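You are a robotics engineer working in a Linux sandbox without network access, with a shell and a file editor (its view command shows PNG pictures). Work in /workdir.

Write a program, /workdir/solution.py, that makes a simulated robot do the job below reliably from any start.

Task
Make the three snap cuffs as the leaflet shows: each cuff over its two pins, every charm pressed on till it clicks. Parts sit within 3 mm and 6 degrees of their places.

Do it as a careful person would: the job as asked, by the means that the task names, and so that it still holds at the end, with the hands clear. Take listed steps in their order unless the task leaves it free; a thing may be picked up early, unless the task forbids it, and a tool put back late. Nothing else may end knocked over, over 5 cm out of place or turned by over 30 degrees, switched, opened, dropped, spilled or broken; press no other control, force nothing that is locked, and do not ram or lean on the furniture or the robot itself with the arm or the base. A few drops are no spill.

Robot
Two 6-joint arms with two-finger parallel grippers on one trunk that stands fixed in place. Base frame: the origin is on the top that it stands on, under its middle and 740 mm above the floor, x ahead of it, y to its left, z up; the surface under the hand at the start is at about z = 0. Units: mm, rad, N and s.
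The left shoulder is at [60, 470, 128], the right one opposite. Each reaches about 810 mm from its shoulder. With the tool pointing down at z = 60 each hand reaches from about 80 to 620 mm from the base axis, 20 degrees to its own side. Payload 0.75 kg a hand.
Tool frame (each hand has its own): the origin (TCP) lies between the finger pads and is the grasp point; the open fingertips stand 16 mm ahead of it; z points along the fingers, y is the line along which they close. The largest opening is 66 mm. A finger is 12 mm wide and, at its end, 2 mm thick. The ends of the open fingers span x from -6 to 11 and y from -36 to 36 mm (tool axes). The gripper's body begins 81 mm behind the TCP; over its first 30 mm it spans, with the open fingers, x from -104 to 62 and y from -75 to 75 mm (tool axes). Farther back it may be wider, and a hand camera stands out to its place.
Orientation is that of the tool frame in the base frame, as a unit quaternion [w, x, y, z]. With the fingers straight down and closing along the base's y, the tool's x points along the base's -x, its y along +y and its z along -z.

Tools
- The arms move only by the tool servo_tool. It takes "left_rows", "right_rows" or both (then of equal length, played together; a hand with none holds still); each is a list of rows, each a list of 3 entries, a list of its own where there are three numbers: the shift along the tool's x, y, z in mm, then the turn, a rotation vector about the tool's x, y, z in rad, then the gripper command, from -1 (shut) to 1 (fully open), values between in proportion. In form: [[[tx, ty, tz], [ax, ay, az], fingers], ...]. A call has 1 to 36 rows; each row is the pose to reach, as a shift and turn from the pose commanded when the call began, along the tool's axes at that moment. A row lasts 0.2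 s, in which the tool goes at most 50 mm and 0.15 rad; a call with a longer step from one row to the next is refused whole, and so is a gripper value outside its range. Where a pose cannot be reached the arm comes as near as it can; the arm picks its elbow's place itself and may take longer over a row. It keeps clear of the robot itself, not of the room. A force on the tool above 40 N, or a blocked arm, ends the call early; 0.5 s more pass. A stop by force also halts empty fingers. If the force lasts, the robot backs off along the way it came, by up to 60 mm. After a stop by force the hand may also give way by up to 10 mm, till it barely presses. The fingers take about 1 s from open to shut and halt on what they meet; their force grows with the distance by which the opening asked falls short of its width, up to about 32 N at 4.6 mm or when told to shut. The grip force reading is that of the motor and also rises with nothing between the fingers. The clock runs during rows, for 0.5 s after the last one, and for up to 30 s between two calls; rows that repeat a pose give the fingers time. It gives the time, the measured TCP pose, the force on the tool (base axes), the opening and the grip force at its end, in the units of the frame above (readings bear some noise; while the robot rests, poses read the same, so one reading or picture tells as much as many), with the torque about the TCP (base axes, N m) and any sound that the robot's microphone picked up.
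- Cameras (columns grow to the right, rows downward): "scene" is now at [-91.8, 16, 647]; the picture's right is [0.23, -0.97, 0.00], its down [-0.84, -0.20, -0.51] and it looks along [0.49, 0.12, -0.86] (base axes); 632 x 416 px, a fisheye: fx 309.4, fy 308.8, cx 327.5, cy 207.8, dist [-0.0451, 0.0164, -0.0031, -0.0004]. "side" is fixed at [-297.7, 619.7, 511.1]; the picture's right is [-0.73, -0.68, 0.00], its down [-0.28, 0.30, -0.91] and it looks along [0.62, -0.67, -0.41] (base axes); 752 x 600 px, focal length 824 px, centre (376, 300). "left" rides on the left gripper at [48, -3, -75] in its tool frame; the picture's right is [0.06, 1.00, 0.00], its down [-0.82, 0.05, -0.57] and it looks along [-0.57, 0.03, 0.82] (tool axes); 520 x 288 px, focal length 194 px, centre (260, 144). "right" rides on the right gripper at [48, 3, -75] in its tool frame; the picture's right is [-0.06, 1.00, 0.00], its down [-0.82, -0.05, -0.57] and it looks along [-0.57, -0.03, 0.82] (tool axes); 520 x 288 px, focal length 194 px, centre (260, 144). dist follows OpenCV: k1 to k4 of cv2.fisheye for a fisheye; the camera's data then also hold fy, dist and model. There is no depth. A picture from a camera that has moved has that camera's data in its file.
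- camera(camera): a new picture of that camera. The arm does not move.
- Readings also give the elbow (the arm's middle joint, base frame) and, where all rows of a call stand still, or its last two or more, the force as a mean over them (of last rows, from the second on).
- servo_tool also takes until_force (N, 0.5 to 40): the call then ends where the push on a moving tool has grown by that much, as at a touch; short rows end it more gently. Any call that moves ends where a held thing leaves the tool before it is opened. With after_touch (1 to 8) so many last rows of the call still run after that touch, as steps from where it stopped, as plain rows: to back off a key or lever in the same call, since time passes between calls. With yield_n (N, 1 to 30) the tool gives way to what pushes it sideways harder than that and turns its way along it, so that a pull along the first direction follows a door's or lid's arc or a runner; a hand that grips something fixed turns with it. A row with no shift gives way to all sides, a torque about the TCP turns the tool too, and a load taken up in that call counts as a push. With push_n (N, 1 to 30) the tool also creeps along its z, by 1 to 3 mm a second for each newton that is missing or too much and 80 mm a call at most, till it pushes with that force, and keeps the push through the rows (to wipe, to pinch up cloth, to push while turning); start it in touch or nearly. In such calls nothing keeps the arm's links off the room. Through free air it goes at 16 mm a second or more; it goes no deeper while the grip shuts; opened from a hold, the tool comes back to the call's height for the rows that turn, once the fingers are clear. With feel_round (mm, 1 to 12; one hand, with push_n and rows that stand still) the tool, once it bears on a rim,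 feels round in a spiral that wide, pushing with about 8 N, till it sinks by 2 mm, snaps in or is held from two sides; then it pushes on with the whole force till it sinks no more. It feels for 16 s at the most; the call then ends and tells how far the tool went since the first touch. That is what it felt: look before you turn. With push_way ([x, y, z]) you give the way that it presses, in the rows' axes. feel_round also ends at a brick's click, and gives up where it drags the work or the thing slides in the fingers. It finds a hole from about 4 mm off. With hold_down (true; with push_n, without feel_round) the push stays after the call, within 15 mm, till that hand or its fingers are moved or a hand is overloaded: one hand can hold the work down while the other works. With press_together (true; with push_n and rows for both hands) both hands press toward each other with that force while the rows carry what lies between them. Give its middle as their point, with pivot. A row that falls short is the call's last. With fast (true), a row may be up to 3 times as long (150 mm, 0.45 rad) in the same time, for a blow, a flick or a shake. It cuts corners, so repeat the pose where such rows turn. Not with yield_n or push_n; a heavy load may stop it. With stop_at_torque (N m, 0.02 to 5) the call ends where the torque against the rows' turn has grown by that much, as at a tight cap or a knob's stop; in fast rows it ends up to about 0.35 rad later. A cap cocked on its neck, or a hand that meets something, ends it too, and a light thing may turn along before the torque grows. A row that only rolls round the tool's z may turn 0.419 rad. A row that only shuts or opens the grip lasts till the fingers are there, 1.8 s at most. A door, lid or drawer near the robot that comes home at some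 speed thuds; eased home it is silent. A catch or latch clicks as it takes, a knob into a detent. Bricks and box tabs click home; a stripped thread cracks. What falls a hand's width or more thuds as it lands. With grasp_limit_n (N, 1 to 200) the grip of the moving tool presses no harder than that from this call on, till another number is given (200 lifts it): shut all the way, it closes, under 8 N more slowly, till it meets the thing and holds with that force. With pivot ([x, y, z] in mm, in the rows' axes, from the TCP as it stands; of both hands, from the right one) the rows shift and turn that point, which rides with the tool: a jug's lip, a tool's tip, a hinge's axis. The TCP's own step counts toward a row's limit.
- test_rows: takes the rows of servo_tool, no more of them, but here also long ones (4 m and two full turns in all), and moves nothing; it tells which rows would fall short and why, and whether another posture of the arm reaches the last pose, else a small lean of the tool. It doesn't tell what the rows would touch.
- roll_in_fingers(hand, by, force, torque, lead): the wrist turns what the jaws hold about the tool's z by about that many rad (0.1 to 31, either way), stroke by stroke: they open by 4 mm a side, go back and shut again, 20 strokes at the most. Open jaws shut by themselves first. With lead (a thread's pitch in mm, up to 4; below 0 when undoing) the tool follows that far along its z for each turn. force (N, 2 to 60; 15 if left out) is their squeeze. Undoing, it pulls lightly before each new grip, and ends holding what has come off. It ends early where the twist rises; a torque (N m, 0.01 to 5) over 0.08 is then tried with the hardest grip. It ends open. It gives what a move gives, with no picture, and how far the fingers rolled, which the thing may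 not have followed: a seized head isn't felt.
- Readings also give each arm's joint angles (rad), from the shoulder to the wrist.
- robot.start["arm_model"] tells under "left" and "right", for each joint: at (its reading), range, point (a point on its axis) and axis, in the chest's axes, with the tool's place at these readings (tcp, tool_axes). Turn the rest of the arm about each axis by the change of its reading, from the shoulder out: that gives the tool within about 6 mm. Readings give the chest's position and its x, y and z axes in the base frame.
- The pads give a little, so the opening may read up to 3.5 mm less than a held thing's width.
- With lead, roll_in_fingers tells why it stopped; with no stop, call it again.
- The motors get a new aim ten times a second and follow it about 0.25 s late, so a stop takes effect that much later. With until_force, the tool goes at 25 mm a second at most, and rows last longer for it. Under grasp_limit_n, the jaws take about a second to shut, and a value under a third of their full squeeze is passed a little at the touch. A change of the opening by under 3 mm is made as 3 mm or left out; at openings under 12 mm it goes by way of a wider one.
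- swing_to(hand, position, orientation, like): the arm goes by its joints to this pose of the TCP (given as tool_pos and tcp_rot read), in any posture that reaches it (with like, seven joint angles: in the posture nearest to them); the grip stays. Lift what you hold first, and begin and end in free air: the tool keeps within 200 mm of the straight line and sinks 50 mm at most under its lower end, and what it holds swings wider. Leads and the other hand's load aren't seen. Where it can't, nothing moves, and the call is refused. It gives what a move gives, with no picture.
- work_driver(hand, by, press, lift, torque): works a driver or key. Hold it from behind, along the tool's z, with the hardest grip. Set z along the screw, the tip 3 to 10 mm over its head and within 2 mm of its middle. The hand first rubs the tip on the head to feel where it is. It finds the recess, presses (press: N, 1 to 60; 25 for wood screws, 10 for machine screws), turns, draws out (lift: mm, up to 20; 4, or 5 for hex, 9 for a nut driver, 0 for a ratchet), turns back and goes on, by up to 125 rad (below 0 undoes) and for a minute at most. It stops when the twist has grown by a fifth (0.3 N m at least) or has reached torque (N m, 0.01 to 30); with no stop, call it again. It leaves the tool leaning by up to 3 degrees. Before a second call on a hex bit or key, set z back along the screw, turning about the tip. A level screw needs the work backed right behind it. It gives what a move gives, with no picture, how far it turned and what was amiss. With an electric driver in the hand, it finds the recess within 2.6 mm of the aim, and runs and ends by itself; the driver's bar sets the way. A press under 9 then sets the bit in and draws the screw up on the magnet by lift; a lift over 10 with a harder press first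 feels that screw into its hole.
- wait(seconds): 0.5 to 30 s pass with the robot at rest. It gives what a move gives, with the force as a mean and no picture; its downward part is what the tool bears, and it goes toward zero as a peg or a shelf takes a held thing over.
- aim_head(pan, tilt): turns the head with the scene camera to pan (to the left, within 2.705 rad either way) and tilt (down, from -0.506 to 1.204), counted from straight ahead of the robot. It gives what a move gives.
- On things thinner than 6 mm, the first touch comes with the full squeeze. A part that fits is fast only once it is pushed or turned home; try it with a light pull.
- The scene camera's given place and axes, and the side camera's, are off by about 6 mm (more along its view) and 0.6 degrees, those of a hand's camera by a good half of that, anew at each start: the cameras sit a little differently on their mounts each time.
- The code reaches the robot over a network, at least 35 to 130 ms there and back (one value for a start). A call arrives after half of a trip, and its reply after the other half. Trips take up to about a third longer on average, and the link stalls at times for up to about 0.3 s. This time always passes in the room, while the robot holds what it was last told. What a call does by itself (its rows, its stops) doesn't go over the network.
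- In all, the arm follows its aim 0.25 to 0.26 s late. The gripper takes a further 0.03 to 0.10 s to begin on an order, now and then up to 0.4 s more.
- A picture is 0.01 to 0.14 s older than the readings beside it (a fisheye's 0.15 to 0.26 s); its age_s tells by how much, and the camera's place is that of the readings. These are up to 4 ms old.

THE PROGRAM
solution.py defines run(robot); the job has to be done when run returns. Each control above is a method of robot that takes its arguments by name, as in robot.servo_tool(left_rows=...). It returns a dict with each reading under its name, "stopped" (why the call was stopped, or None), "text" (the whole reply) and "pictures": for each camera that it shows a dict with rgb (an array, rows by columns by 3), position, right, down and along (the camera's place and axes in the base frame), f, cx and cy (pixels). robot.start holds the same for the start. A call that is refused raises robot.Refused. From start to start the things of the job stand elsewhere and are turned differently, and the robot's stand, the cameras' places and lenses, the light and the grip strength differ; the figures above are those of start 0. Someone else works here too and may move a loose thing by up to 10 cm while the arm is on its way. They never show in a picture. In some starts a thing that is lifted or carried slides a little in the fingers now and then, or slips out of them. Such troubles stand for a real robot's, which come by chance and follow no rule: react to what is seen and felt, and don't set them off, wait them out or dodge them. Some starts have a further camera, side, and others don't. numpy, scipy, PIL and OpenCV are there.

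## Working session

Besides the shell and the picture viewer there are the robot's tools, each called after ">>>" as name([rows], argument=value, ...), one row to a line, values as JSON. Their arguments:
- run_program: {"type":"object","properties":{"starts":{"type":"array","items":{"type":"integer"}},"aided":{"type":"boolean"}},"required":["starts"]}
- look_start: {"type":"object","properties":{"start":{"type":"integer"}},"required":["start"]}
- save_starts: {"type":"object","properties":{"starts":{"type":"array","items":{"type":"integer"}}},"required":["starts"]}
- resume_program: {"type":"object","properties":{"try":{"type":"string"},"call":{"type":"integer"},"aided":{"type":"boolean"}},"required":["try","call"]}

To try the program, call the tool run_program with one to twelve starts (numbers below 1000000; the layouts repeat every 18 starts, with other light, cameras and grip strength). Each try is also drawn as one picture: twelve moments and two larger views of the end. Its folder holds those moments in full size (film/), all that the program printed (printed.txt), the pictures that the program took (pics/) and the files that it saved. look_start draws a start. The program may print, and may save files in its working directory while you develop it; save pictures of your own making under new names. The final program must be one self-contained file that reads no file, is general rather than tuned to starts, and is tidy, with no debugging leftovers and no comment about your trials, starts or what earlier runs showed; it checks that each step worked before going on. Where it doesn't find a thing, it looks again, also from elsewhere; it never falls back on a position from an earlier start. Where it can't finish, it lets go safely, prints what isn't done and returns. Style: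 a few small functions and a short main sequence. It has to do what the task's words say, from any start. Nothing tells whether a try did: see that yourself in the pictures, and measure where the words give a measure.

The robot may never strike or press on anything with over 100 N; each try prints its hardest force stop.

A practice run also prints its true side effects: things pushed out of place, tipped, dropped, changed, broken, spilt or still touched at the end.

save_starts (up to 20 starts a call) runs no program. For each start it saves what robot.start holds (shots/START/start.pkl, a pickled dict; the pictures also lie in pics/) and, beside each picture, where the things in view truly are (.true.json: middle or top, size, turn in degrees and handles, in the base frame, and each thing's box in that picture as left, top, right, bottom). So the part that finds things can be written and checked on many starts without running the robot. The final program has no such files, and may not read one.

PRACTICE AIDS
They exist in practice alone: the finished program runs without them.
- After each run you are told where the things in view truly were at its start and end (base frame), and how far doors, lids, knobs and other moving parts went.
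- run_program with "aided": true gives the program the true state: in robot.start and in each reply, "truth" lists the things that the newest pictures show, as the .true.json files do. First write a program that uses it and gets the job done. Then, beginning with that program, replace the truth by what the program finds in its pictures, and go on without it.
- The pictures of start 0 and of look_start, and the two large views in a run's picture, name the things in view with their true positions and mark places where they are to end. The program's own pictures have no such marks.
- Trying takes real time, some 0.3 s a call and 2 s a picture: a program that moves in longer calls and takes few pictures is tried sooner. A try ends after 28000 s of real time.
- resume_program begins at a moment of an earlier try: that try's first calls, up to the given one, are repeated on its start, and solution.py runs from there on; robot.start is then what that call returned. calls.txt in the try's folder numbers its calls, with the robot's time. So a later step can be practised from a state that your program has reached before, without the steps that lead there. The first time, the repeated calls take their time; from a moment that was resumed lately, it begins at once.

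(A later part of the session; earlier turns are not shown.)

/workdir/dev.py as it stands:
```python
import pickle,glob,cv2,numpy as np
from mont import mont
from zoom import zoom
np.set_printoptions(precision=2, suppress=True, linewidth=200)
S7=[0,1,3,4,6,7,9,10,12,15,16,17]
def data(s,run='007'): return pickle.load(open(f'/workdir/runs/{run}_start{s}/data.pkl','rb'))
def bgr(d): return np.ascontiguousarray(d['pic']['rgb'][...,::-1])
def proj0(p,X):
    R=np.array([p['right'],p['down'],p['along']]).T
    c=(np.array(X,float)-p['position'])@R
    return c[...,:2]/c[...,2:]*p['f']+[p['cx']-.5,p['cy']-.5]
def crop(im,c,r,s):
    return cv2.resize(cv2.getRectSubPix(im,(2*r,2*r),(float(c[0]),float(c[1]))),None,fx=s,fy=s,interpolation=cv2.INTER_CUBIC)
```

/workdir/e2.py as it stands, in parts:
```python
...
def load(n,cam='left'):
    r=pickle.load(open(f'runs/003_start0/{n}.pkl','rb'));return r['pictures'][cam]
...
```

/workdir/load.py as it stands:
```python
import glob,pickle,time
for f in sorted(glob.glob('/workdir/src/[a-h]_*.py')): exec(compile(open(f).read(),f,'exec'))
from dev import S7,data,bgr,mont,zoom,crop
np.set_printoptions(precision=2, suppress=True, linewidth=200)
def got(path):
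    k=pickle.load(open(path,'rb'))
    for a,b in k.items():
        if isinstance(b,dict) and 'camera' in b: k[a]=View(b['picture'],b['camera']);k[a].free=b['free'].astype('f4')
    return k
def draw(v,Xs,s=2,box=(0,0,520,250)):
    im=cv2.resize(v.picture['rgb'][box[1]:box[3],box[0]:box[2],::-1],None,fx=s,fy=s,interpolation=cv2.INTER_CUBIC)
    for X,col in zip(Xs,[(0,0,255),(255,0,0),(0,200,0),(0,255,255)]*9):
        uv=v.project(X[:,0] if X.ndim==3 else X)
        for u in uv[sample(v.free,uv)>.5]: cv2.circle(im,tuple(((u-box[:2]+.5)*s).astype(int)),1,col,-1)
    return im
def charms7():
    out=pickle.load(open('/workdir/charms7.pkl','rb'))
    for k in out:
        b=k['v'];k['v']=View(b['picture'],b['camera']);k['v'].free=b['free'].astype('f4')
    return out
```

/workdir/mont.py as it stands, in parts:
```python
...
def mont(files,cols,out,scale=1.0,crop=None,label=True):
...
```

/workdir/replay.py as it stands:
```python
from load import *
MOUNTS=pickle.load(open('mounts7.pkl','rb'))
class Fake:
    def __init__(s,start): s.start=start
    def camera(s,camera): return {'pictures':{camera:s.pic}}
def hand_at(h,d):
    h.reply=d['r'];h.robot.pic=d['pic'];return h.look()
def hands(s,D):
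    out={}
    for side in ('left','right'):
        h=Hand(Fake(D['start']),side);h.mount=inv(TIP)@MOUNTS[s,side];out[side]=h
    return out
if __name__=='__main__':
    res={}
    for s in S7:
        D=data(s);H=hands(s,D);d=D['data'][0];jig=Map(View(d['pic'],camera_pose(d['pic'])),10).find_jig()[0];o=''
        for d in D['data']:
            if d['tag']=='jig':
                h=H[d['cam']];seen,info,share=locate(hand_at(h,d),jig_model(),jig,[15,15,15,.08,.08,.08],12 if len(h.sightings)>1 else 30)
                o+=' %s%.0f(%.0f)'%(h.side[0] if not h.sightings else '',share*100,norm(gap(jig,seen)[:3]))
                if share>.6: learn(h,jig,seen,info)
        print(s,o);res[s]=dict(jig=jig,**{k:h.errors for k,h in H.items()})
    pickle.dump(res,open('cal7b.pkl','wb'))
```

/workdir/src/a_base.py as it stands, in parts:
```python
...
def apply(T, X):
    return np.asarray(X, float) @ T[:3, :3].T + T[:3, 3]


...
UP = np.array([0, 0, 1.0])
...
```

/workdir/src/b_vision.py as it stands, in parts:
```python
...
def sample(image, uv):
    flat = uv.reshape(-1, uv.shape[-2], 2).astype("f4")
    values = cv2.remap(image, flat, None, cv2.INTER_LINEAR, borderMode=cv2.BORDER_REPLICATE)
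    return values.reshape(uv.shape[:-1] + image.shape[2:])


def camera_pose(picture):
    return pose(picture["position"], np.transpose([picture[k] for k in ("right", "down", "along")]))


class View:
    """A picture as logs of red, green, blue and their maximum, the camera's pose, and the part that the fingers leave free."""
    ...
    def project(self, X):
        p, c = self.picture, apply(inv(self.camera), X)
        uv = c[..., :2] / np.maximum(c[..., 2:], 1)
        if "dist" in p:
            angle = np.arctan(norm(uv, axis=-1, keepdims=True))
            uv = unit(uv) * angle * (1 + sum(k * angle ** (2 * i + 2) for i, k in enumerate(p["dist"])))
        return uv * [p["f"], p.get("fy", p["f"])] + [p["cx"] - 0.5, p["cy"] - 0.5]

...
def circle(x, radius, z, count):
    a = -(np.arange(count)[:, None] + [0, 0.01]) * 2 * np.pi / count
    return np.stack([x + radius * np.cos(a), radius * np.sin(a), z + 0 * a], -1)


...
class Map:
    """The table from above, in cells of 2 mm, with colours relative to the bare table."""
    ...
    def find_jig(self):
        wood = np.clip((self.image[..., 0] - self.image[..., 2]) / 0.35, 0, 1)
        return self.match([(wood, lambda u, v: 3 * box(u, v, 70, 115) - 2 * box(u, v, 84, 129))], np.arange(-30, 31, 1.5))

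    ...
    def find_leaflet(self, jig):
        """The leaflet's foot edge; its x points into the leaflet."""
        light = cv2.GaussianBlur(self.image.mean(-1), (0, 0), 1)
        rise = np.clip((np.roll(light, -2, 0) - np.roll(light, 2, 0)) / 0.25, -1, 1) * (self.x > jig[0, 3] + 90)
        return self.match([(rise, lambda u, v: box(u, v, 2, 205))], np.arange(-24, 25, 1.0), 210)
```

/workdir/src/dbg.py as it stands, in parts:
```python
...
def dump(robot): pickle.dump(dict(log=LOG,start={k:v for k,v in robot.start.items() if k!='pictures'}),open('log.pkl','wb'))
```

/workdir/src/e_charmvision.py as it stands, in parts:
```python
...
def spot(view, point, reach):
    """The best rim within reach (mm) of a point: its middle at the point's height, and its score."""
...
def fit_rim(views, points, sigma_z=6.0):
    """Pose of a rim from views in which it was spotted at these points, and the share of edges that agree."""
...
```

```bash
cd /workdir; head -18 runs/019_start4/printed.txt
```

```text
brown [ 1.27 -1.25  8.47 -0.4  -0.33 -0.07]
rim [182.22 -97.64   8.1 ] [-0.15 -0.05  0.99] 0.9074074074074074 -0.23617354669968085
[-0.11  0.   -6.25]
rings 0.6067657832363714 [-0.    0.67  0.9   0.01 -0.02  0.18]
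(0, 0) [-0.11  0.34  6.2 ] [ 0.57 -0.03  1.91] [ 1.36 -0.95  1.73] [([351.0, -9.0, 24.0], 0), ([351.0, -8.0, 32.0], 0)]
(1, 0) [0.85 0.24 6.09] [ 1.25 -0.37  1.72] [ 1.42 -0.76  1.72] [([351.0, -9.0, 24.0], 0), ([351.0, -8.0, 32.0], 0)]
(-1, 0) [-0.94  0.12  6.78] [ 0.76 -0.89  1.31] [ 0.61 -0.94  1.4 ] [([351.0, -10.0, 24.0], 0), ([351.0, -9.0, 32.0], 0)]
(0, 1) [0.1  1.46 5.89] [0.75 0.27 1.2 ] [ 1.76 -0.41  1.32] [([350.0, -9.0, 24.0], 0), ([351.0, -9.0, 32.0], 0)]
(0, -1) [ 0.14 -1.13  6.19] [ 0.59 -0.38  1.4 ] [ 1.95 -1.43  0.83] [([351.0, -9.0, 24.0], 0), ([352.0, -8.0, 32.0], 0)]
(2, 0) [1.92 0.2  6.08] [ 1.7 -0.7  1.2] [ 1.89 -0.92  1.1 ] [([351.0, -9.0, 24.0], 0), ([351.0, -8.0, 32.0], 0)]
(-2, 0) [-2.69 -0.31  4.04] [ 0.06 -0.03  1.12] [ 0.36 -0.67  1.11] [([351.0, -10.0, 24.0], 0), ([351.0, -10.0, 32.0], 0)]
(0, 2) [0.43 2.17 4.86] [0.82 0.07 1.  ] [ 1.29 -0.11  1.21] [([350.0, -9.0, 24.0], 0), ([350.0, -9.0, 32.0], 0)]
(0, -2) [ 0.26 -1.99  6.71] [ 1.53 -2.99  2.73] [ 2.56 -3.72  2.75] [([351.0, -9.0, 23.0], 0), ([354.0, -8.0, 33.0], 0)]
(3, 0) [ 3.02 -0.15  6.8 ] [ 5.12 -0.63  2.55] [ 5.69 -1.3   2.66] [([351.0, -10.0, 23.0], 0), ([352.0, -4.0, 33.0], 0)]
(-3, 0) [-3.2  -0.2   4.87] [-1.05 -0.49  1.19] [-0.24 -1.01  1.  ] [([351.0, -11.0, 24.0], 0), ([351.0, -10.0, 32.0], 0)]
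(0, 3) [0.26 2.76 5.57] [1.46 2.35 2.69] [2.64 1.13 2.81] [([351.0, -9.0, 23.0], 0), ([349.0, -8.0, 33.0], 0)]
(0, -3) [ 0.37 -3.13  5.33] [ 0.93 -4.09  2.73] [ 2.93 -5.    2.78] [([351.0, -10.0, 23.0], 0), ([356.0, -7.0, 33.0], 0)]
[ 0.82 -0.26  0.89]
```

```bash
cd /workdir; python - <<'E'
import pickle
D=pickle.load(open('runs/019_start4/log.pkl','rb'))
calls={float(l.split()[1]):l.split()[0] for l in open('runs/019_start4/calls.txt') if 'servo' in l}
for e in D['log'][-42:-8]:
    r=e['r'];print(calls.get(r['clock']),r['clock'],r['right_tool_pos'],r['right_force'],r['right_width'],[(x['centre'],x['foot_top_z']) for x in r.get('truth',[]) if 'yellow snap' in x['name']])
E
cat > solution.py <<'E'
import numpy as np
def tr(r): return [(x['centre'],x['tilt'],x['foot_top_z']) for x in r.get('truth',[]) if 'yellow snap' in x['name']]
def odd(r): return [l for l in r['text'].split('\n') if not l.startswith(('left_','right_','clock','chest','head p','right joints'))]
def run(robot):
    for i in range(16):
        r=robot.servo_tool(right_rows=[[[0,0,1.5],[0,0,0],-1]]*3);print(r['right_tool_pos'],r['right_force'],odd(r),tr(r))
        if r['right_force'][2]>34: break
    r=robot.servo_tool(right_rows=[[[0,0,-20*k],[0,0,0],-1] for k in (1,2,3,3,3)]);print(tr(r))
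E
```

```text
202 373.6 [357.8, -8.3, 43.1] [0.3, 1.7, 6.0] 17.3 [([355.0, -8.0, 33.0], [27.0, 40.0])]
203 374.9 [358.0, -7.7, 43.1] [4.3, 8.5, 9.6] 17.3 [([355.0, -7.0, 33.0], [26.0, 40.0])]
205 376.9 [357.7, -8.1, 49.2] [5.2, 7.9, 0.1] 17.3 [([355.0, -8.0, 39.0], [33.0, 46.0])]
206 378.5 [353.3, -11.3, 44.8] [-1.6, -3.4, -1.0] 17.3 [([351.0, -11.0, 35.0], [28.0, 42.0])]
207 380.2 [353.8, -10.6, 45.0] [0.8, 1.8, -1.4] 17.3 [([351.0, -11.0, 35.0], [29.0, 42.0])]
208 381.8 [353.3, -10.8, 45.4] [-1.3, -3.1, -1.7] 17.3 [([350.0, -11.0, 36.0], [29.0, 43.0])]
209 385.6 [353.4, -9.7, 41.3] [1.5, 1.5, 2.8] 17.3 [([351.0, -9.0, 32.0], [25.0, 38.0])]
210 387.1 [353.2, -10.0, 41.5] [2.5, 3.2, 0.1] 17.3 [([350.0, -10.0, 32.0], [25.0, 39.0])]
211 388.7 [353.2, -9.9, 41.5] [0.0, -1.0, 0.2] 27.3 [([350.0, -10.0, 32.0], [25.0, 39.0])]
212 390.5 [352.6, -10.4, 63.3] [-2.9, -5.3, -2.8] 27.3 [([350.0, -10.0, 32.0], [25.0, 39.0])]
214 392.3 [352.6, -10.0, 63.5] [-0.1, -2.1, -2.5] 0.0 [([350.0, -10.0, 32.0], [25.0, 39.0])]
215 393.9 [352.8, -11.2, 53.7] [0.7, -0.1, -1.3] 0.0 [([350.0, -10.0, 32.0], [25.0, 39.0])]
216 397.5 [352.1, -11.1, 52.4] [-2.5, -1.5, 0.5] 0.0 [([351.0, -9.0, 32.0], [25.0, 39.0])]
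217 398.9 [353.7, -8.9, 52.4] [5.2, 7.4, 6.5] 0.0 [([351.0, -9.0, 32.0], [25.0, 38.0])]
218 400.2 [353.8, -8.8, 52.3] [4.8, 5.9, 7.4] 0.0 [([351.0, -9.0, 32.0], [25.0, 38.0])]
219 401.6 [354.0, -8.6, 52.2] [7.0, 10.4, 11.7] 0.0 [([351.0, -9.0, 32.0], [25.0, 38.0])]
221 403.3 [353.9, -8.5, 52.4] [6.5, 9.6, 3.7] 0.0 [([351.0, -9.0, 32.0], [25.0, 38.0])]
222 404.9 [351.0, -12.1, 59.2] [-1.2, 0.4, -2.3] 0.0 [([351.0, -9.0, 32.0], [25.0, 39.0])]
223 406.5 [350.9, -11.8, 59.4] [0.6, 2.9, -0.8] 27.0 [([351.0, -9.0, 32.0], [25.0, 39.0])]
224 408.1 [352.1, -11.8, 45.9] [-3.0, -4.8, -2.7] 27.0 [([351.0, -9.0, 32.0], [25.0, 39.0])]
225 409.8 [352.6, -10.3, 48.5] [1.2, 2.2, -0.4] 27.0 [([351.0, -9.0, 32.0], [25.0, 39.0])]
226 411.4 [353.0, -10.6, 39.0] [-5.6, -9.4, -2.7] 27.0 [([351.0, -9.0, 32.0], [25.0, 39.0])]
227 412.8 [352.7, -10.5, 39.2] [-0.4, -0.9, -0.2] 17.3 [([351.0, -9.0, 32.0], [25.0, 39.0])]
228 414.5 [352.6, -10.6, 44.0] [0.2, -1.3, -1.6] 17.3 [([351.0, -9.0, 37.0], [30.0, 43.0])]
231 418.3 [353.2, -10.2, 38.9] [-1.5, -2.3, 0.6] 17.3 [([351.0, -9.0, 32.0], [25.0, 38.0])]
232 419.9 [353.2, -10.2, 39.2] [-3.7, -7.4, -3.1] 17.3 [([351.0, -9.0, 32.0], [25.0, 39.0])]
233 421.3 [353.2, -10.1, 39.5] [-3.7, -7.9, -2.5] 27.3 [([351.0, -9.0, 32.0], [25.0, 39.0])]
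234 423.1 [353.1, -8.7, 65.2] [6.7, 10.7, 1.8] 27.3 [([351.0, -9.0, 32.0], [25.0, 39.0])]
235 424.7 [351.9, -10.1, 47.6] [-3.3, -4.2, -2.8] 27.3 [([351.0, -9.0, 32.0], [25.0, 39.0])]
236 426.3 [352.4, -10.6, 47.1] [2.9, 4.0, 0.4] 27.3 [([351.0, -9.0, 32.0], [25.0, 39.0])]
237 427.9 [353.5, -10.6, 40.4] [5.0, 7.2, 0.6] 27.3 [([351.0, -9.0, 32.0], [25.0, 39.0])]
238 429.3 [353.5, -10.7, 40.3] [2.3, 6.9, 0.9] 17.3 [([351.0, -10.0, 32.0], [25.0, 39.0])]
239 430.9 [353.6, -9.7, 40.4] [3.9, 5.3, 0.5] 17.3 [([352.0, -9.0, 32.0], [25.0, 39.0])]
240 432.5 [353.3, -10.7, 40.7] [-3.0, -4.7, 0.3] 17.3 [([351.0, -10.0, 33.0], [26.0, 39.0])]
```

>>> resume_program(try="019_start4", call=219, aided=true)

```text
start 4: the program ran to its end; ended at 422 s after 17 calls; force stops 0; side effects: none; picture: runs/020_start4/film.png
truly, at the start (base frame, mm): brown leather cuff middle [324.0, 172.0, 20.0], turned -16.0 degrees; black leather cuff middle [347.0, 252.0, 20.0], turned -16.0 degrees; beige leather cuff middle [336.0, 212.0, 20.0], turned -16.0 degrees; teal snap charm middle [407.0, -18.0, 7.0], turned -116.0 degrees; yellow snap charm middle [179.0, -102.0, 7.0], turned -38.0 degrees; teal snap charm middle [328.0, -213.0, 7.0], turned -71.0 degrees; white snap charm middle [68.0, -265.0, 7.0], turned -63.0 degrees; white snap charm middle [395.0, -201.0, 7.0], turned 42.0 degrees; red snap charm middle [195.0, 14.0, 7.0], turned -177.0 degrees; purple snap charm middle [384.0, -366.0, 7.0], turned -64.0 degrees; green snap charm middle [265.0, -146.0, 15.0], turned 96.0 degrees; purple snap charm middle [211.0, -15.0, 7.0], turned 48.0 degrees; cuff rest middle [336.0, 212.0, 8.0], turned -106.0 degrees; charm board middle [206.0, -221.0, 7.0],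 turned -78.0 degrees; orange letter bead middle [329.0, 388.0, 15.0], turned -90.0 degrees; yellow letter bead middle [367.0, 388.0, 15.0], turned -90.0 degrees
truly, at the end (base frame, mm): brown leather cuff middle [350.0, -11.0, 24.0], turned -90.0 degrees; black leather cuff middle [347.0, 252.0, 20.0], turned -16.0 degrees; beige leather cuff middle [336.0, 212.0, 20.0], turned -16.0 degrees; teal snap charm middle [407.0, -18.0, 7.0], turned -116.0 degrees; yellow snap charm middle [350.0, -11.0, 31.0], turned -18.0 degrees; teal snap charm middle [328.0, -213.0, 7.0], turned -71.0 degrees; white snap charm middle [68.0, -265.0, 7.0], turned -63.0 degrees; white snap charm middle [395.0, -201.0, 7.0], turned 42.0 degrees; red snap charm middle [195.0, 14.0, 7.0], turned -177.0 degrees; green snap charm middle [265.0, -146.0, 15.0], turned 96.0 degrees; purple snap charm middle [211.0, -15.0, 7.0], turned 48.0 degrees; cuff rest middle [336.0, 212.0, 8.0], turned -106.0 degrees; charm board middle [206.0, -221.0, 7.0], turned -78.0 degrees; teal round bead middle [291.0, 464.0, 15.0], turned 90.0 degrees; white round bead middle [329.0, 464.0, 15.0], turned 90.0 degrees; blue letter bead middle [291.0, 426.0, 15.0], turned -90.0 degrees
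[353.8, -8.3, 52.2] [5.3, 8.3, 11.4] [] [([351.0, -9.0, 32.0], 0, [25.0, 38.0])]
[353.9, -8.2, 52.2] [4.5, 7.4, 14.3] [] [([351.0, -8.0, 32.0], 0, [25.0, 38.0])]
[353.9, -8.2, 52.2] [4.3, 6.6, 14.1] [] [([351.0, -8.0, 32.0], 0, [25.0, 38.0])]
[354.1, -8.0, 52.1] [3.7, 7.3, 16.2] [] [([351.0, -8.0, 32.0], 2, [25.0, 38.0])]
[354.3, -7.8, 51.9] [3.1, 5.4, 15.8] [] [([352.0, -8.0, 31.0], 2, [24.0, 38.0])]
[354.8, -7.0, 51.4] [-0.2, -0.7, 11.1] ['heard: snap'] [([351.0, -9.0, 31.0], 0, [24.0, 37.0])]
[354.9, -7.0, 51.3] [-2.1, -5.0, 12.5] [] [([351.0, -9.0, 31.0], 0, [24.0, 37.0])]
[355.1, -6.7, 51.2] [-1.2, -3.8, 13.2] [] [([351.0, -9.0, 31.0], 0, [24.0, 37.0])]
[355.5, -5.9, 51.3] [-2.3, -3.8, 14.0] [] [([351.0, -9.0, 31.0], 0, [24.0, 37.0])]
[355.7, -5.6, 51.2] [-2.0, -2.7, 14.9] [] [([351.0, -9.0, 31.0], 0, [24.0, 37.0])]
[356.1, -5.2, 51.1] [-2.8, -5.6, 17.4] [] [([351.0, -9.0, 31.0], 0, [24.0, 37.0])]
[356.2, -5.1, 51.1] [-5.4, -9.7, 16.6] [] [([351.0, -9.0, 31.0], 0, [24.0, 37.0])]
[356.8, -4.1, 51.1] [-0.3, -2.2, 17.6] [] [([351.0, -9.0, 31.0], 0, [24.0, 37.0])]
[356.9, -4.1, 51.0] [-3.9, -7.5, 19.6] [] [([352.0, -9.0, 31.0], 0, [24.0, 37.0])]
[357.9, -2.2, 50.9] [-2.9, -4.7, 18.0] [] [([352.0, -9.0, 31.0], 0, [24.0, 37.0])]
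[359.6, -0.0, 44.0] [2.1, 3.2, 8.5] [] [([350.0, -11.0, 31.0], 0, [24.0, 37.0])]
[([350.0, -11.0, 31.0], 0, [24.0, 37.0])]
```

```bash
cd /workdir; cat > solution.py <<'E'
import numpy as np
from scipy.spatial.transform import Rotation
def tr(r): return [(x['centre'],x['tilt'],x['foot_top_z']) for x in r.get('truth',[]) if 'yellow snap' in x['name'] or 'brown l' in x['name']]
def odd(r): return [l for l in r['text'].split('\n') if not l.startswith(('left_','right_','clock','chest','head p','right joints'))]
def run(robot):
    r=robot.servo_tool(right_rows=[[[0,0,0],[0,0,0],-1]]*3);print(tr(r))
    w,x,y,z=r['right_tcp_rot'];R=Rotation.from_quat([x,y,z,w]).as_matrix()
    def go(d): return robot.servo_tool(right_rows=[[(R.T@d).tolist(),[0,0,0],-1]]*4)
    for i in range(5): r=go(np.array([352.5,-44,56])-r['right_tool_pos'])
    for i in range(14):
        r=go([0,0,-2.5]);print(r['right_tool_pos'],r['right_force'][2],odd(r),tr(r))
        if r['right_force'][2]>30 or odd(r): break
    r=go([0,0,45]);print(tr(r))
E
```

```text
(no output)
```

>>> resume_program(try="015_start4", call=124, aided=true)

```text
start 4: the program ran to its end; ended at 267 s after 21 calls; force stops 0; side effects: none; picture: runs/021_start4/film.png
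truly, at the start (base frame, mm): brown leather cuff middle [324.0, 172.0, 20.0], turned -16.0 degrees; black leather cuff middle [347.0, 252.0, 20.0], turned -16.0 degrees; beige leather cuff middle [336.0, 212.0, 20.0], turned -16.0 degrees; teal snap charm middle [407.0, -18.0, 7.0], turned -116.0 degrees; yellow snap charm middle [179.0, -102.0, 7.0], turned -38.0 degrees; teal snap charm middle [328.0, -213.0, 7.0], turned -71.0 degrees; white snap charm middle [68.0, -265.0, 7.0], turned -63.0 degrees; white snap charm middle [395.0, -201.0, 7.0], turned 42.0 degrees; red snap charm middle [195.0, 14.0, 7.0], turned -177.0 degrees; purple snap charm middle [384.0, -366.0, 7.0], turned -64.0 degrees; green snap charm middle [265.0, -146.0, 15.0], turned 96.0 degrees; purple snap charm middle [211.0, -15.0, 7.0], turned 48.0 degrees; cuff rest middle [336.0, 212.0, 8.0], turned -106.0 degrees; charm board middle [206.0, -221.0, 7.0], turned -78.0 degrees; orange letter bead middle [329.0, 388.0, 15.0], turned -90.0 degrees; yellow letter bead middle [367.0, 388.0, 15.0], turned -90.0 degrees
truly, at the end (base frame, mm): brown leather cuff middle [352.0, -9.0, 24.0], turned -90.0 degrees; black leather cuff middle [347.0, 252.0, 20.0], turned -16.0 degrees; beige leather cuff middle [336.0, 212.0, 20.0], turned -16.0 degrees; teal snap charm middle [407.0, -18.0, 7.0], turned -116.0 degrees; yellow snap charm middle [352.0, -43.0, 31.0], turned -18.0 degrees; teal snap charm middle [328.0, -213.0, 7.0], turned -71.0 degrees; red snap charm middle [436.0, -374.0, 7.0], turned 178.0 degrees; white snap charm middle [68.0, -265.0, 7.0], turned -63.0 degrees; white snap charm middle [395.0, -201.0, 7.0], turned 42.0 degrees; red snap charm middle [195.0, 14.0,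 7.0], turned -177.0 degrees; green snap charm middle [265.0, -146.0, 15.0], turned 96.0 degrees; purple snap charm middle [211.0, -15.0, 7.0], turned 48.0 degrees; charm board middle [206.0, -221.0, 7.0], turned -78.0 degrees; cuff leaflet middle [610.0, -87.0, 133.0], turned -96.0 degrees; teal round bead middle [291.0, 464.0, 15.0], turned 90.0 degrees; white round bead middle [329.0, 464.0, 15.0], turned 90.0 degrees
[([352.0, -9.0, 24.0], 0, [20.0, 27.0]), ([352.0, -43.0, 31.0], 0, [24.0, 37.0])]
[352.8, -42.6, 61.2] -1.5 [] [([352.0, -9.0, 24.0], 0, [20.0, 27.0]), ([352.0, -43.0, 31.0], 0, [24.0, 37.0])]
[353.5, -41.3, 61.3] 0.6 [] [([352.0, -9.0, 24.0], 0, [20.0, 27.0]), ([352.0, -43.0, 31.0], 0, [24.0, 37.0])]
[353.8, -40.9, 61.3] 0.9 [] [([352.0, -9.0, 24.0], 0, [20.0, 27.0]), ([352.0, -43.0, 31.0], 0, [24.0, 37.0])]
[354.3, -39.9, 60.4] 2.9 [] [([352.0, -9.0, 24.0], 0, [20.0, 27.0]), ([352.0, -43.0, 31.0], 0, [24.0, 37.0])]
[354.4, -39.5, 59.6] 3.2 [] [([352.0, -9.0, 24.0], 0, [20.0, 27.0]), ([352.0, -43.0, 31.0], 0, [24.0, 37.0])]
[354.6, -39.3, 58.8] 3.9 [] [([352.0, -9.0, 24.0], 0, [20.0, 27.0]), ([352.0, -43.0, 31.0], 0, [24.0, 37.0])]
[354.7, -38.9, 57.8] 4.6 [] [([352.0, -9.0, 24.0], 0, [20.0, 27.0]), ([352.0, -43.0, 31.0], 0, [24.0, 37.0])]
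[354.9, -38.7, 56.6] 3.6 [] [([352.0, -9.0, 24.0], 0, [20.0, 27.0]), ([352.0, -43.0, 31.0], 0, [24.0, 37.0])]
[354.7, -38.5, 55.3] 4.0 [] [([352.0, -9.0, 24.0], 0, [20.0, 27.0]), ([352.0, -43.0, 31.0], 0, [24.0, 37.0])]
[354.4, -38.8, 53.1] 3.9 [] [([352.0, -9.0, 24.0], 0, [20.0, 27.0]), ([352.0, -43.0, 31.0], 0, [24.0, 37.0])]
[354.8, -38.4, 51.0] 5.1 [] [([352.0, -9.0, 24.0], 0, [20.0, 27.0]), ([352.0, -43.0, 31.0], 0, [24.0, 37.0])]
[354.9, -38.1, 50.5] 12.0 [] [([352.0, -9.0, 23.0], 0, [20.0, 27.0]), ([352.0, -43.0, 30.0], 1, [24.0, 37.0])]
[355.0, -38.0, 50.5] 13.6 [] [([352.0, -9.0, 23.0], 0, [20.0, 27.0]), ([352.0, -42.0, 30.0], 1, [24.0, 37.0])]
[355.3, -37.4, 50.5] 17.4 [] [([352.0, -9.0, 23.0], 0, [20.0, 27.0]), ([352.0, -42.0, 30.0], 2, [23.0, 37.0])]
[([352.0, -9.0, 24.0], 0, [20.0, 27.0]), ([352.0, -43.0, 31.0], 0, [24.0, 37.0])]
```

```bash
cd /workdir; for d in runs/007_start0 runs/007_start1 runs/007_start17 runs/007_start9 runs/010_start0 runs/010_start9 runs/013_start4 runs/014_start4 runs/015_start4 runs/019_start4; do echo $d $(wc -l < $d/calls.txt) $(find $d -type f -printf '%TT\n' | cut -c1-8| sort | sed -n '1p;$p'); done; ls -la --time-style=full-iso src/x5.py src/x6.py; nproc; du -sh runs
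```

```text
runs/007_start0 145 00:00:00 08:15:39
runs/007_start1 144 00:00:00 08:15:24
runs/007_start17 148 00:00:00 08:15:22
runs/007_start9 149 00:00:00 08:15:41
runs/010_start0 274 00:00:00 08:40:13
runs/010_start9 274 00:00:00 08:40:17
runs/013_start4 92 00:00:00 08:56:36
runs/014_start4 191 00:00:00 09:11:33
runs/015_start4 194 00:00:00 09:19:58
runs/019_start4 248 00:00:00 09:53:01
-rw-r--r-- 1 agent agent 3371 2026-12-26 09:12:42.259823269 +0000 src/x5.py
-rw-r--r-- 1 agent agent 4144 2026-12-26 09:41:45.339086866 +0000 src/x6.py
2
693M	runs
```

```bash
cd /workdir; cat mkcharms.py; python - <<'E'
from load import *
C=charms7();print(len(C),{k:(v if k not in('v',) else '') for k,v in C[0].items()})
D=data(0);print([(d['tag'],d['cam']) for d in D['data']])
E
```

```text
from replay import *
cal=pickle.load(open('cal7.pkl','rb'));out=[]
for s in S7:
    D=data(s);H=hands(s,D);v=cal[s];jig=pose([v[0],v[1],0],rot(UP*v[2]));h=H['right']
    for d in [d for d in D['data'] if d['tag']=='jig' and d['cam']=='right'][::-1]:
        seen,info,share=locate(hand_at(h,d),jig_model(),jig,[15,15,15,.08,.08,.08],12 if len(h.sightings)>1 else 30)
        if share>.75: learn(h,jig,seen,info)
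    for d in D['data']:
        if d['tag']=='charm':
            v=hand_at(h,d);near=min((t for t in d['truth'] or [d['target']] if t['name']==d['target']['name']),key=lambda t:norm(np.subtract(t['centre'],d['target']['centre'])),default=d['target'])
            out.append(dict(s=s,v=dict(picture=v.picture,camera=v.camera,free=v.free>0),t=near,jig=jig,all=D['data'][0]['truth']))
pickle.dump(out,open('charms7.pkl','wb'))
234 {'s': 0, 'v': '', 't': {'name': 'teal snap charm', 'centre': [324.0, 4.0, 19.0], 'size': [19.0, 19.0, 13.0], 'yaw': 10.0, 'tilt': 0, 'foot_top_z': [12.0, 25.0]}, 'jig': array([[  1.  ,  -0.01,   0.  , 306.62],
       [  0.01,   1.  ,   0.  ,  -7.39],
       [  0.  ,   0.  ,   1.  ,   0.  ],
       [  0.  ,   0.  ,   0.  ,   1.  ]]), 'all': [{'name': 'brown leather cuff', 'centre': [356.0, 185.0, 20.0], 'size': [204.0, 24.0, 7.0], 'yaw': 19.0, 'tilt': 0, 'foot_top_z': [16.0, 23.0]}, {'name': 'black leather cuff', 'centre': [328.0, 265.0, 20.0], 'size': [204.0, 24.0, 7.0], 'yaw': 19.0, 'tilt': 0, 'foot_top_z': [16.0, 23.0]}, {'name': 'beige leather cuff', 'centre': [342.0, 225.0, 20.0], 'size': [204.0, 24.0, 7.0], 'yaw': 19.0, 'tilt': 0, 'foot_top_z': [16.0, 23.0]}, {'name': 'teal snap charm', 'centre': [324.0, 4.0, 19.0], 'size': [19.0, 19.0, 13.0], 'yaw': 10.0, 'tilt': 0, 'foot_top_z': [12.0, 25.0]}, {'name': 'yellow snap charm', 'centre': [164.0, -53.0, 7.0], 'size': [19.0, 19.0, 13.0], 'yaw': -123.0, 'tilt': 0, 'foot_top_z': [0.0, 13.0]}, {'name': 'teal snap charm', 'centre': [438.0, -206.0, 7.0], 'size': [19.0, 19.0, 13.0], 'yaw': -95.0, 'tilt': 0, 'foot_top_z': [0.0, 13.0]}, {'name': 'red snap charm', 'centre': [348.0, -277.0, 15.0], 'size': [19.0, 19.0, 13.0], 'yaw': -75.0, 'tilt': 0, 'foot_top_z': [8.0, 21.0]}, {'name': 'white snap charm', 'centre':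 [299.0, -130.0, 13.0], 'size': [19.0, 19.0, 13.0], 'yaw': -133.0, 'tilt': 30, 'foot_top_z': [1.0, 26.0]}, {'name': 'white snap charm', 'centre': [157.0, -115.0, 7.0], 'size': [19.0, 19.0, 13.0], 'yaw': 87.0, 'tilt': 0, 'foot_top_z': [0.0, 13.0]}, {'name': 'red snap charm', 'centre': [183.0, 37.0, 7.0], 'size': [19.0, 19.0, 13.0], 'yaw': -165.0, 'tilt': 0, 'foot_top_z': [0.0, 13.0]}, {'name': 'purple snap charm', 'centre': [281.0, 15.0, 19.0], 'size': [19.0, 19.0, 13.0], 'yaw': 57.0, 'tilt': 0, 'foot_top_z': [12.0, 25.0]}, {'name': 'green snap charm', 'centre': [458.0, -375.0, 7.0], 'size': [19.0, 19.0, 13.0], 'yaw': 90.0, 'tilt': 0, 'foot_top_z': [0.0, 13.0]}, {'name': 'purple snap charm', 'centre': [321.0, -405.0, 7.0], 'size': [19.0, 19.0, 13.0], 'yaw': -180.0, 'tilt': 0, 'foot_top_z': [0.0, 13.0]}, {'name': 'red letter bead', 'centre': [291.0, 502.0, 15.0], 'size': [14.0, 14.0, 14.0], 'yaw': -90.0, 'tilt': 0, 'foot_top_z': [8.0, 22.0]}, {'name': 'pink letter bead', 'centre': [367.0, 426.0, 15.0], 'size': [14.0, 14.0, 14.0], 'yaw': -90.0, 'tilt': 0, 'foot_top_z': [8.0, 22.0]}, {'name': 'blue letter bead', 'centre': [291.0, 426.0, 15.0], 'size': [14.0, 14.0, 14.0], 'yaw': -90.0, 'tilt': 0, 'foot_top_z': [8.0, 22.0]}]}
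[('scene', 'scene'), ('finger', 'right'), ('finger', 'right'), ('finger', 'right'), ('finger', 'right'), ('jig', 'right'), ('jig', 'right'), ('jig', 'right'), ('jig', 'right'), ('jig', 'right'), ('jig', 'right'), ('jig', 'right'), ('charm', 'right'), ('charm', 'right'), ('charm', 'right'), ('charm', 'right'), ('charm', 'right'), ('charm', 'right'), ('charm', 'right'), ('charm', 'right'), ('charm', 'right'), ('charm', 'right'), ('charm', 'right'), ('charm', 'right'), ('charm', 'right'), ('charm', 'right'), ('charm', 'right'), ('charm', 'right'), ('charm', 'right'), ('charm', 'right'), ('charm', 'right'), ('charm', 'right'), ('finger', 'left'), ('finger', 'left'), ('finger', 'left'), ('finger', 'left'), ('jig', 'left'), ('jig', 'left'), ('jig', 'left'), ('jig', 'left'), ('jig', 'left'), ('jig', 'left'), ('jig', 'left'), ('cuff', 'left'), ('cuff', 'left'), ('cuff', 'left'), ('cuff', 'left')]
```

```bash
cd /workdir; cat > t.py <<'E'
from load import *
import json
def blobs(self,rank=3,R=16,chroma=1.5,s0=1.8,s1=1.0):
    light=self.image.mean(-1,keepdims=True);im=light*0.6+chroma*(self.image-light)
    core,around=cv2.GaussianBlur(im,(0,0),s0),cv2.GaussianBlur(im,(0,0),s1)
    d=[norm(core-np.roll(around,(round(R/2*np.cos(a)),round(R/2*np.sin(a))),(0,1)),axis=-1) for a in np.arange(12)*np.pi/6]
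    score=np.sort(d,0)[:rank+1].mean(0)*self.free
    peak=(score==cv2.dilate(score,np.ones((11,11))))&(score>.06)
    return sorted(zip(score[peak],self.x[peak],self.y[peak],(core[peak]).tolist()),reverse=True)
C=charms7();ims=[]
for s in S7:
    D=data(s);d=D['data'][0];v=View(d['pic'],camera_pose(d['pic']));m=Map(v,10);jig=m.find_jig()[0];lf=Map(v,0).find_leaflet(jig)[0]
    X=np.stack([m.x,m.y,0*m.x],-1);l=apply(inv(lf),X)
    m.free=((l[...,0]<-18)|(abs(l[...,1])>230))&(m.y<135)&(m.y>-500)&(m.x>30)&(m.x<570)&(np.hypot(m.x,m.y)>55)&(np.hypot(m.x-50,m.y+470)>95)
    B=blobs(m);J=[c for c in C if c['s']==s];T={tuple(c['t']['centre']):c['t'] for c in J};off=J[0]['jig']@inv(jig);o=''
    used=set()
    for c,t in T.items():
        dist=[norm(apply(off,[b[1],b[2],0])[:2]-c[:2]) for b in B];i=int(np.argmin(dist));used.add(i)
        o+=' %s%s:%d/%.2f/%.0f'%(t['name'][0],'' if t['tilt']<10 else '*' if t['tilt']<90 else '!',i,B[i][0],dist[i])
    print(s,o,'| FP',[round(b[0],2) for i,b in enumerate(B) if i not in used][:30:3],len(B))
    im=np.clip(np.exp(m.image)*90-10,0,255).astype('u1')[...,::-1].copy()
    for i,b in enumerate(B[:30]): cv2.putText(im,str(i),(int((b[2]+560)/2)+5,int(b[1]/2)+4),0,.3,(0,0,255) if i in used else (0,255,255))
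    ims.append(im[:300,10:380])
mont(ims,4,'v/a.png')
E
python t.py | sed 's/np.float32//g'
```

```text
0  t:0/1.09/13 y:1/1.02/3 t:8/0.62/7 r:6/0.68/10 w*:4/0.72/11 w:5/0.72/6 r:2/0.90/2 p:3/0.88/12 g:10/0.39/10 p:9/0.51/8 | FP [(0.63), (0.26), (0.24), (0.23), (0.23), (0.22), (0.22), (0.21), (0.21), (0.2)] 94
1  t*:8/0.81/7 y:0/1.07/3 t:9/0.67/8 r:3/0.88/2 w:5/0.84/10 w:2/0.92/8 r:1/0.93/6 p:10/0.52/11 g:11/0.48/9 p:6/0.84/15 | FP [(0.88), (0.29), (0.27), (0.24), (0.22), (0.21), (0.21), (0.21), (0.21), (0.2)] 97
3  t:4/0.64/8 y:1/0.91/7 t*:15/0.34/10 r:2/0.88/3 w:3/0.67/2 w*:7/0.53/10 r:0/1.01/3 p:5/0.63/3 g*:9/0.46/15 p:8/0.51/6 | FP [(0.59), (0.38), (0.31), (0.29), (0.27), (0.26), (0.26), (0.25), (0.24), (0.23)] 92
4  t:6/0.66/5 y:0/0.94/1 t:2/0.81/4 w:4/0.70/0 w:3/0.81/7 r:1/0.90/1 p:10/0.49/5 g:8/0.53/7 p!:9/0.51/4 | FP [(0.68), (0.36), (0.31), (0.29), (0.28), (0.27), (0.25), (0.25), (0.23), (0.22)] 110
6  t*:11/0.37/6 y:0/1.03/3 t:6/0.62/5 r:5/0.62/5 w:3/0.71/5 r:2/0.82/3 p:9/0.54/5 g:10/0.38/4 p:8/0.56/5 | FP [(0.89), (0.27), (0.24), (0.22), (0.21), (0.2), (0.2), (0.19), (0.18), (0.18)] 108
7  t:7/0.53/3 y:3/0.70/3 t:2/0.77/3 r*:11/0.38/2 w:4/0.69/1 w:0/0.97/2 r:1/0.79/4 g!:8/0.51/1 p:9/0.46/2 | FP [(0.58), (0.25), (0.21), (0.2), (0.19), (0.17), (0.17), (0.16), (0.16), (0.15)] 110
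9  t:7/0.54/3 y:2/0.97/5 t:5/0.62/2 r!:3/0.71/1 w:0/1.04/7 w!:1/1.03/3 r:8/0.53/7 p:11/0.48/4 g:10/0.50/7 p:9/0.53/6 | FP [(0.68), (0.29), (0.23), (0.22), (0.21), (0.21), (0.2), (0.19), (0.19), (0.18)] 96
10  t:9/0.53/4 y:0/1.06/2 t:7/0.63/4 r*:1/0.85/1 w:2/0.80/5 w:3/0.78/2 r!:5/0.71/0 p:10/0.42/5 g:11/0.42/2 p:6/0.64/2 | FP [(0.71), (0.3), (0.26), (0.23), (0.22), (0.21), (0.21), (0.2), (0.2), (0.19)] 106
12  t:3/0.77/4 y:0/1.02/1 t*:7/0.59/7 r:6/0.61/6 r:25/0.17/33 w:1/0.85/9 w:2/0.85/11 r:8/0.57/10 p!:9/0.57/5 g:10/0.51/7 p:11/0.46/5 | FP [(0.63), (0.21), (0.2), (0.19), (0.18), (0.17), (0.16), (0.16), (0.15), (0.15)] 108
15  t:6/0.64/6 y*:2/0.84/9 t:5/0.66/6 r:9/0.59/7 w:1/0.88/6 w:3/0.73/8 r:0/1.05/7 p:7/0.63/7 g*:10/0.59/8 p:4/0.67/8 | FP [(0.63), (0.4), (0.33), (0.29), (0.28), (0.26), (0.24), (0.22), (0.21), (0.2)] 89
16  t:4/0.80/3 y:5/0.80/3 t:1/0.97/2 r:10/0.62/6 w:7/0.70/3 w:2/0.89/5 r:8/0.69/1 p!:16/0.39/4 g:14/0.45/4 p:6/0.72/3 | FP [(1.07), (0.59), (0.4), (0.38), (0.31), (0.29), (0.28), (0.27), (0.26), (0.26)] 104
17  t:7/0.59/4 y!:0/1.01/3 t:6/0.70/2 r:5/0.79/1 w:1/0.90/2 w:2/0.87/4 r:8/0.55/5 p:9/0.52/3 g:11/0.42/3 p:10/0.51/1 | FP [(0.82), (0.24), (0.21), (0.2), (0.19), (0.18), (0.18), (0.17), (0.17), (0.16)] 106
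```

View /workdir/v/a.png

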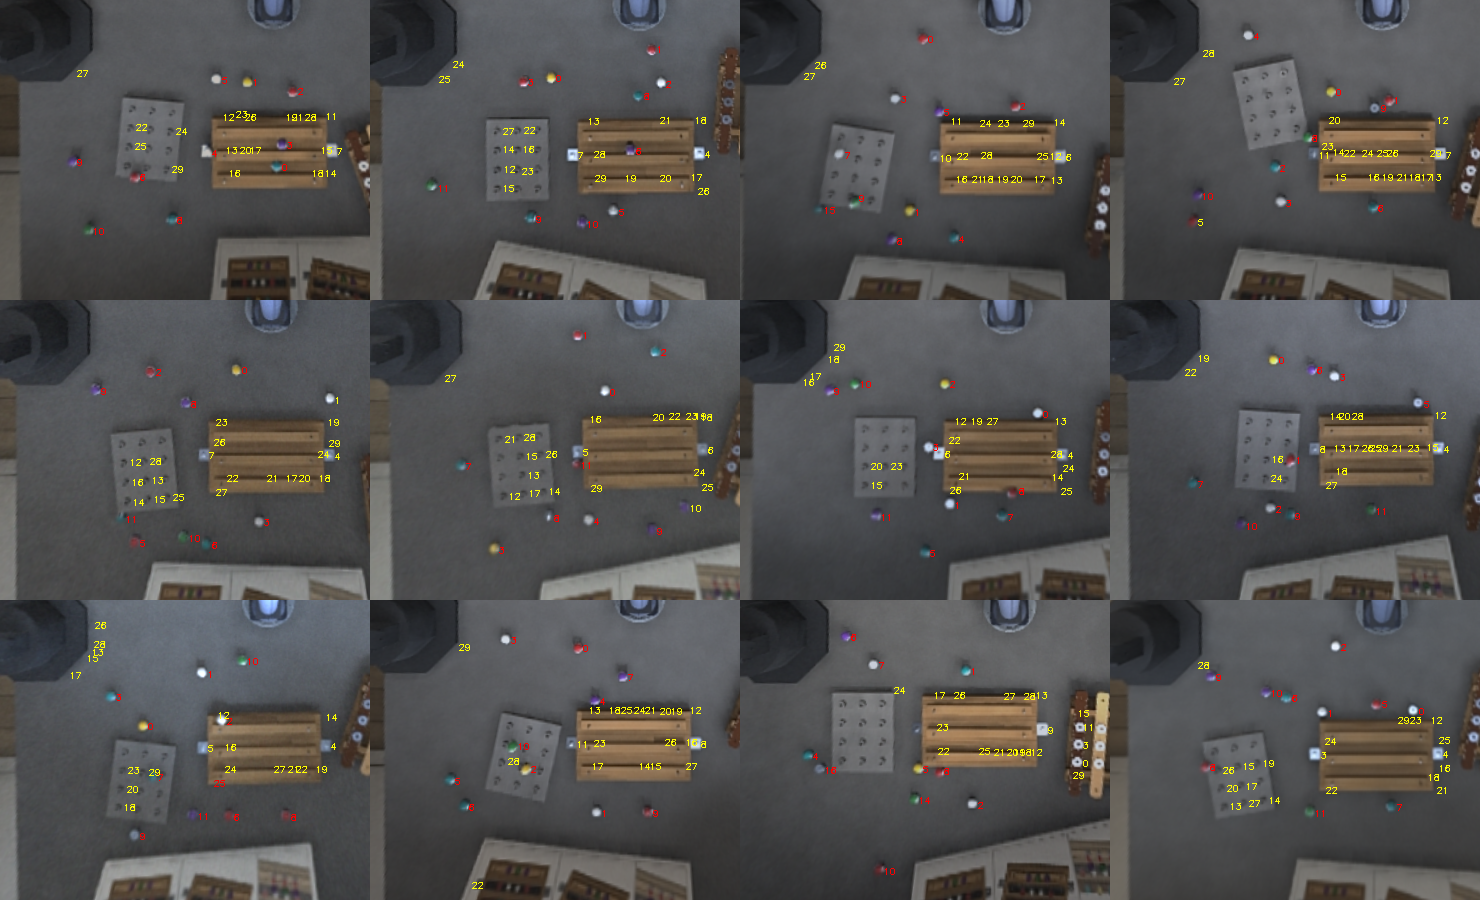

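```bash
cd /workdir; cat > t.py <<'E'
from load import *
C=charms7();ims=[];F=[]
for c in C:
    t=c['t'];p=np.array(t['centre'])+UP*3;v=c['v'];q,sc=spot(v,p,10);T,sh,_=fit_rim([v],[q],2)
    if sc<.6: continue
    def ringc(r,z): return sample(v.image,v.project(apply(T,circle(0,r,z,24)[:,0])))[:,:3]
    bg=np.median(v.image[v.free>0][:,:3],0);m=np.median(np.concatenate([ringc(r,2) for r in (2,4,5.5)]),0)
    F.append((t['name'].split()[0] if t['tilt']<90 else 'over',c['s'],m,bg,sc,sh));c['T']=T;c['lab']=F[-1][0]
    if t['tilt']>90 or (t['name'][0]=='w' and len(ims)<70): ims.append((t['tilt']>90,crop(v.picture['rgb'][...,::-1].copy(),v.project(T[:3,3]),22,3)))
mont([i for _,i in sorted(ims,key=lambda a:-a[0])],11,'v/a.png')
for name in sorted({f[0] for f in F}):
    A=np.array([[*(f[2]-f[2].mean()),f[2].mean(),f[2].mean()-f[3].mean(),f[4],f[5]] for f in F if f[0]==name]);print(name,len(A),A.mean(0),A.min(0),A.max(0))
pickle.dump([dict(c,v=dict(picture=c['v'].picture,camera=c['v'].camera,free=c['v'].free>0)) for c in C],open('charms7.pkl','wb'))
E
python t.py
```

```text
green 22 [-0.28  0.43 -0.15  5.02 -0.09  0.93  0.95] [-0.35  0.31 -0.23  4.77 -0.22  0.74  0.78] [-0.2   0.49 -0.09  5.22  0.08  1.    1.  ]
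over 16 [-0.05 -0.    0.06  5.27  0.16  0.97  0.99] [-0.14 -0.02 -0.02  5.13 -0.04  0.84  0.94] [0.04 0.01 0.14 5.42 0.39 1.   1.  ]
purple 40 [ 0.07 -0.4   0.33  5.23  0.08  0.97  0.96] [-0.01 -0.45  0.2   4.98 -0.06  0.77  0.81] [ 0.18 -0.33  0.41  5.42  0.19  1.    1.  ]
red 42 [ 0.63 -0.33 -0.3   4.95 -0.19  0.97  0.97] [ 0.49 -0.41 -0.4   4.76 -0.38  0.62  0.56] [ 0.8  -0.26 -0.23  5.13  0.04  1.    1.  ]
teal 48 [-0.67  0.32  0.34  5.11  0.06  0.98  0.98] [-0.82  0.14  0.13  4.93 -0.08  0.74  0.81] [-0.27  0.39  0.43  5.42  0.17  1.    1.  ]
white 44 [-0.    0.    0.    5.62  0.46  0.98  0.97] [-0.04 -0.   -0.03  5.56  0.13  0.74  0.81] [0.04 0.01 0.03 5.63 0.78 1.   1.  ]
yellow 22 [ 0.21  0.21 -0.42  5.4   0.23  1.    0.97] [ 0.06  0.06 -0.67  5.25  0.16  0.97  0.86] [ 0.35  0.33 -0.13  5.57  0.31  1.    1.  ]
```

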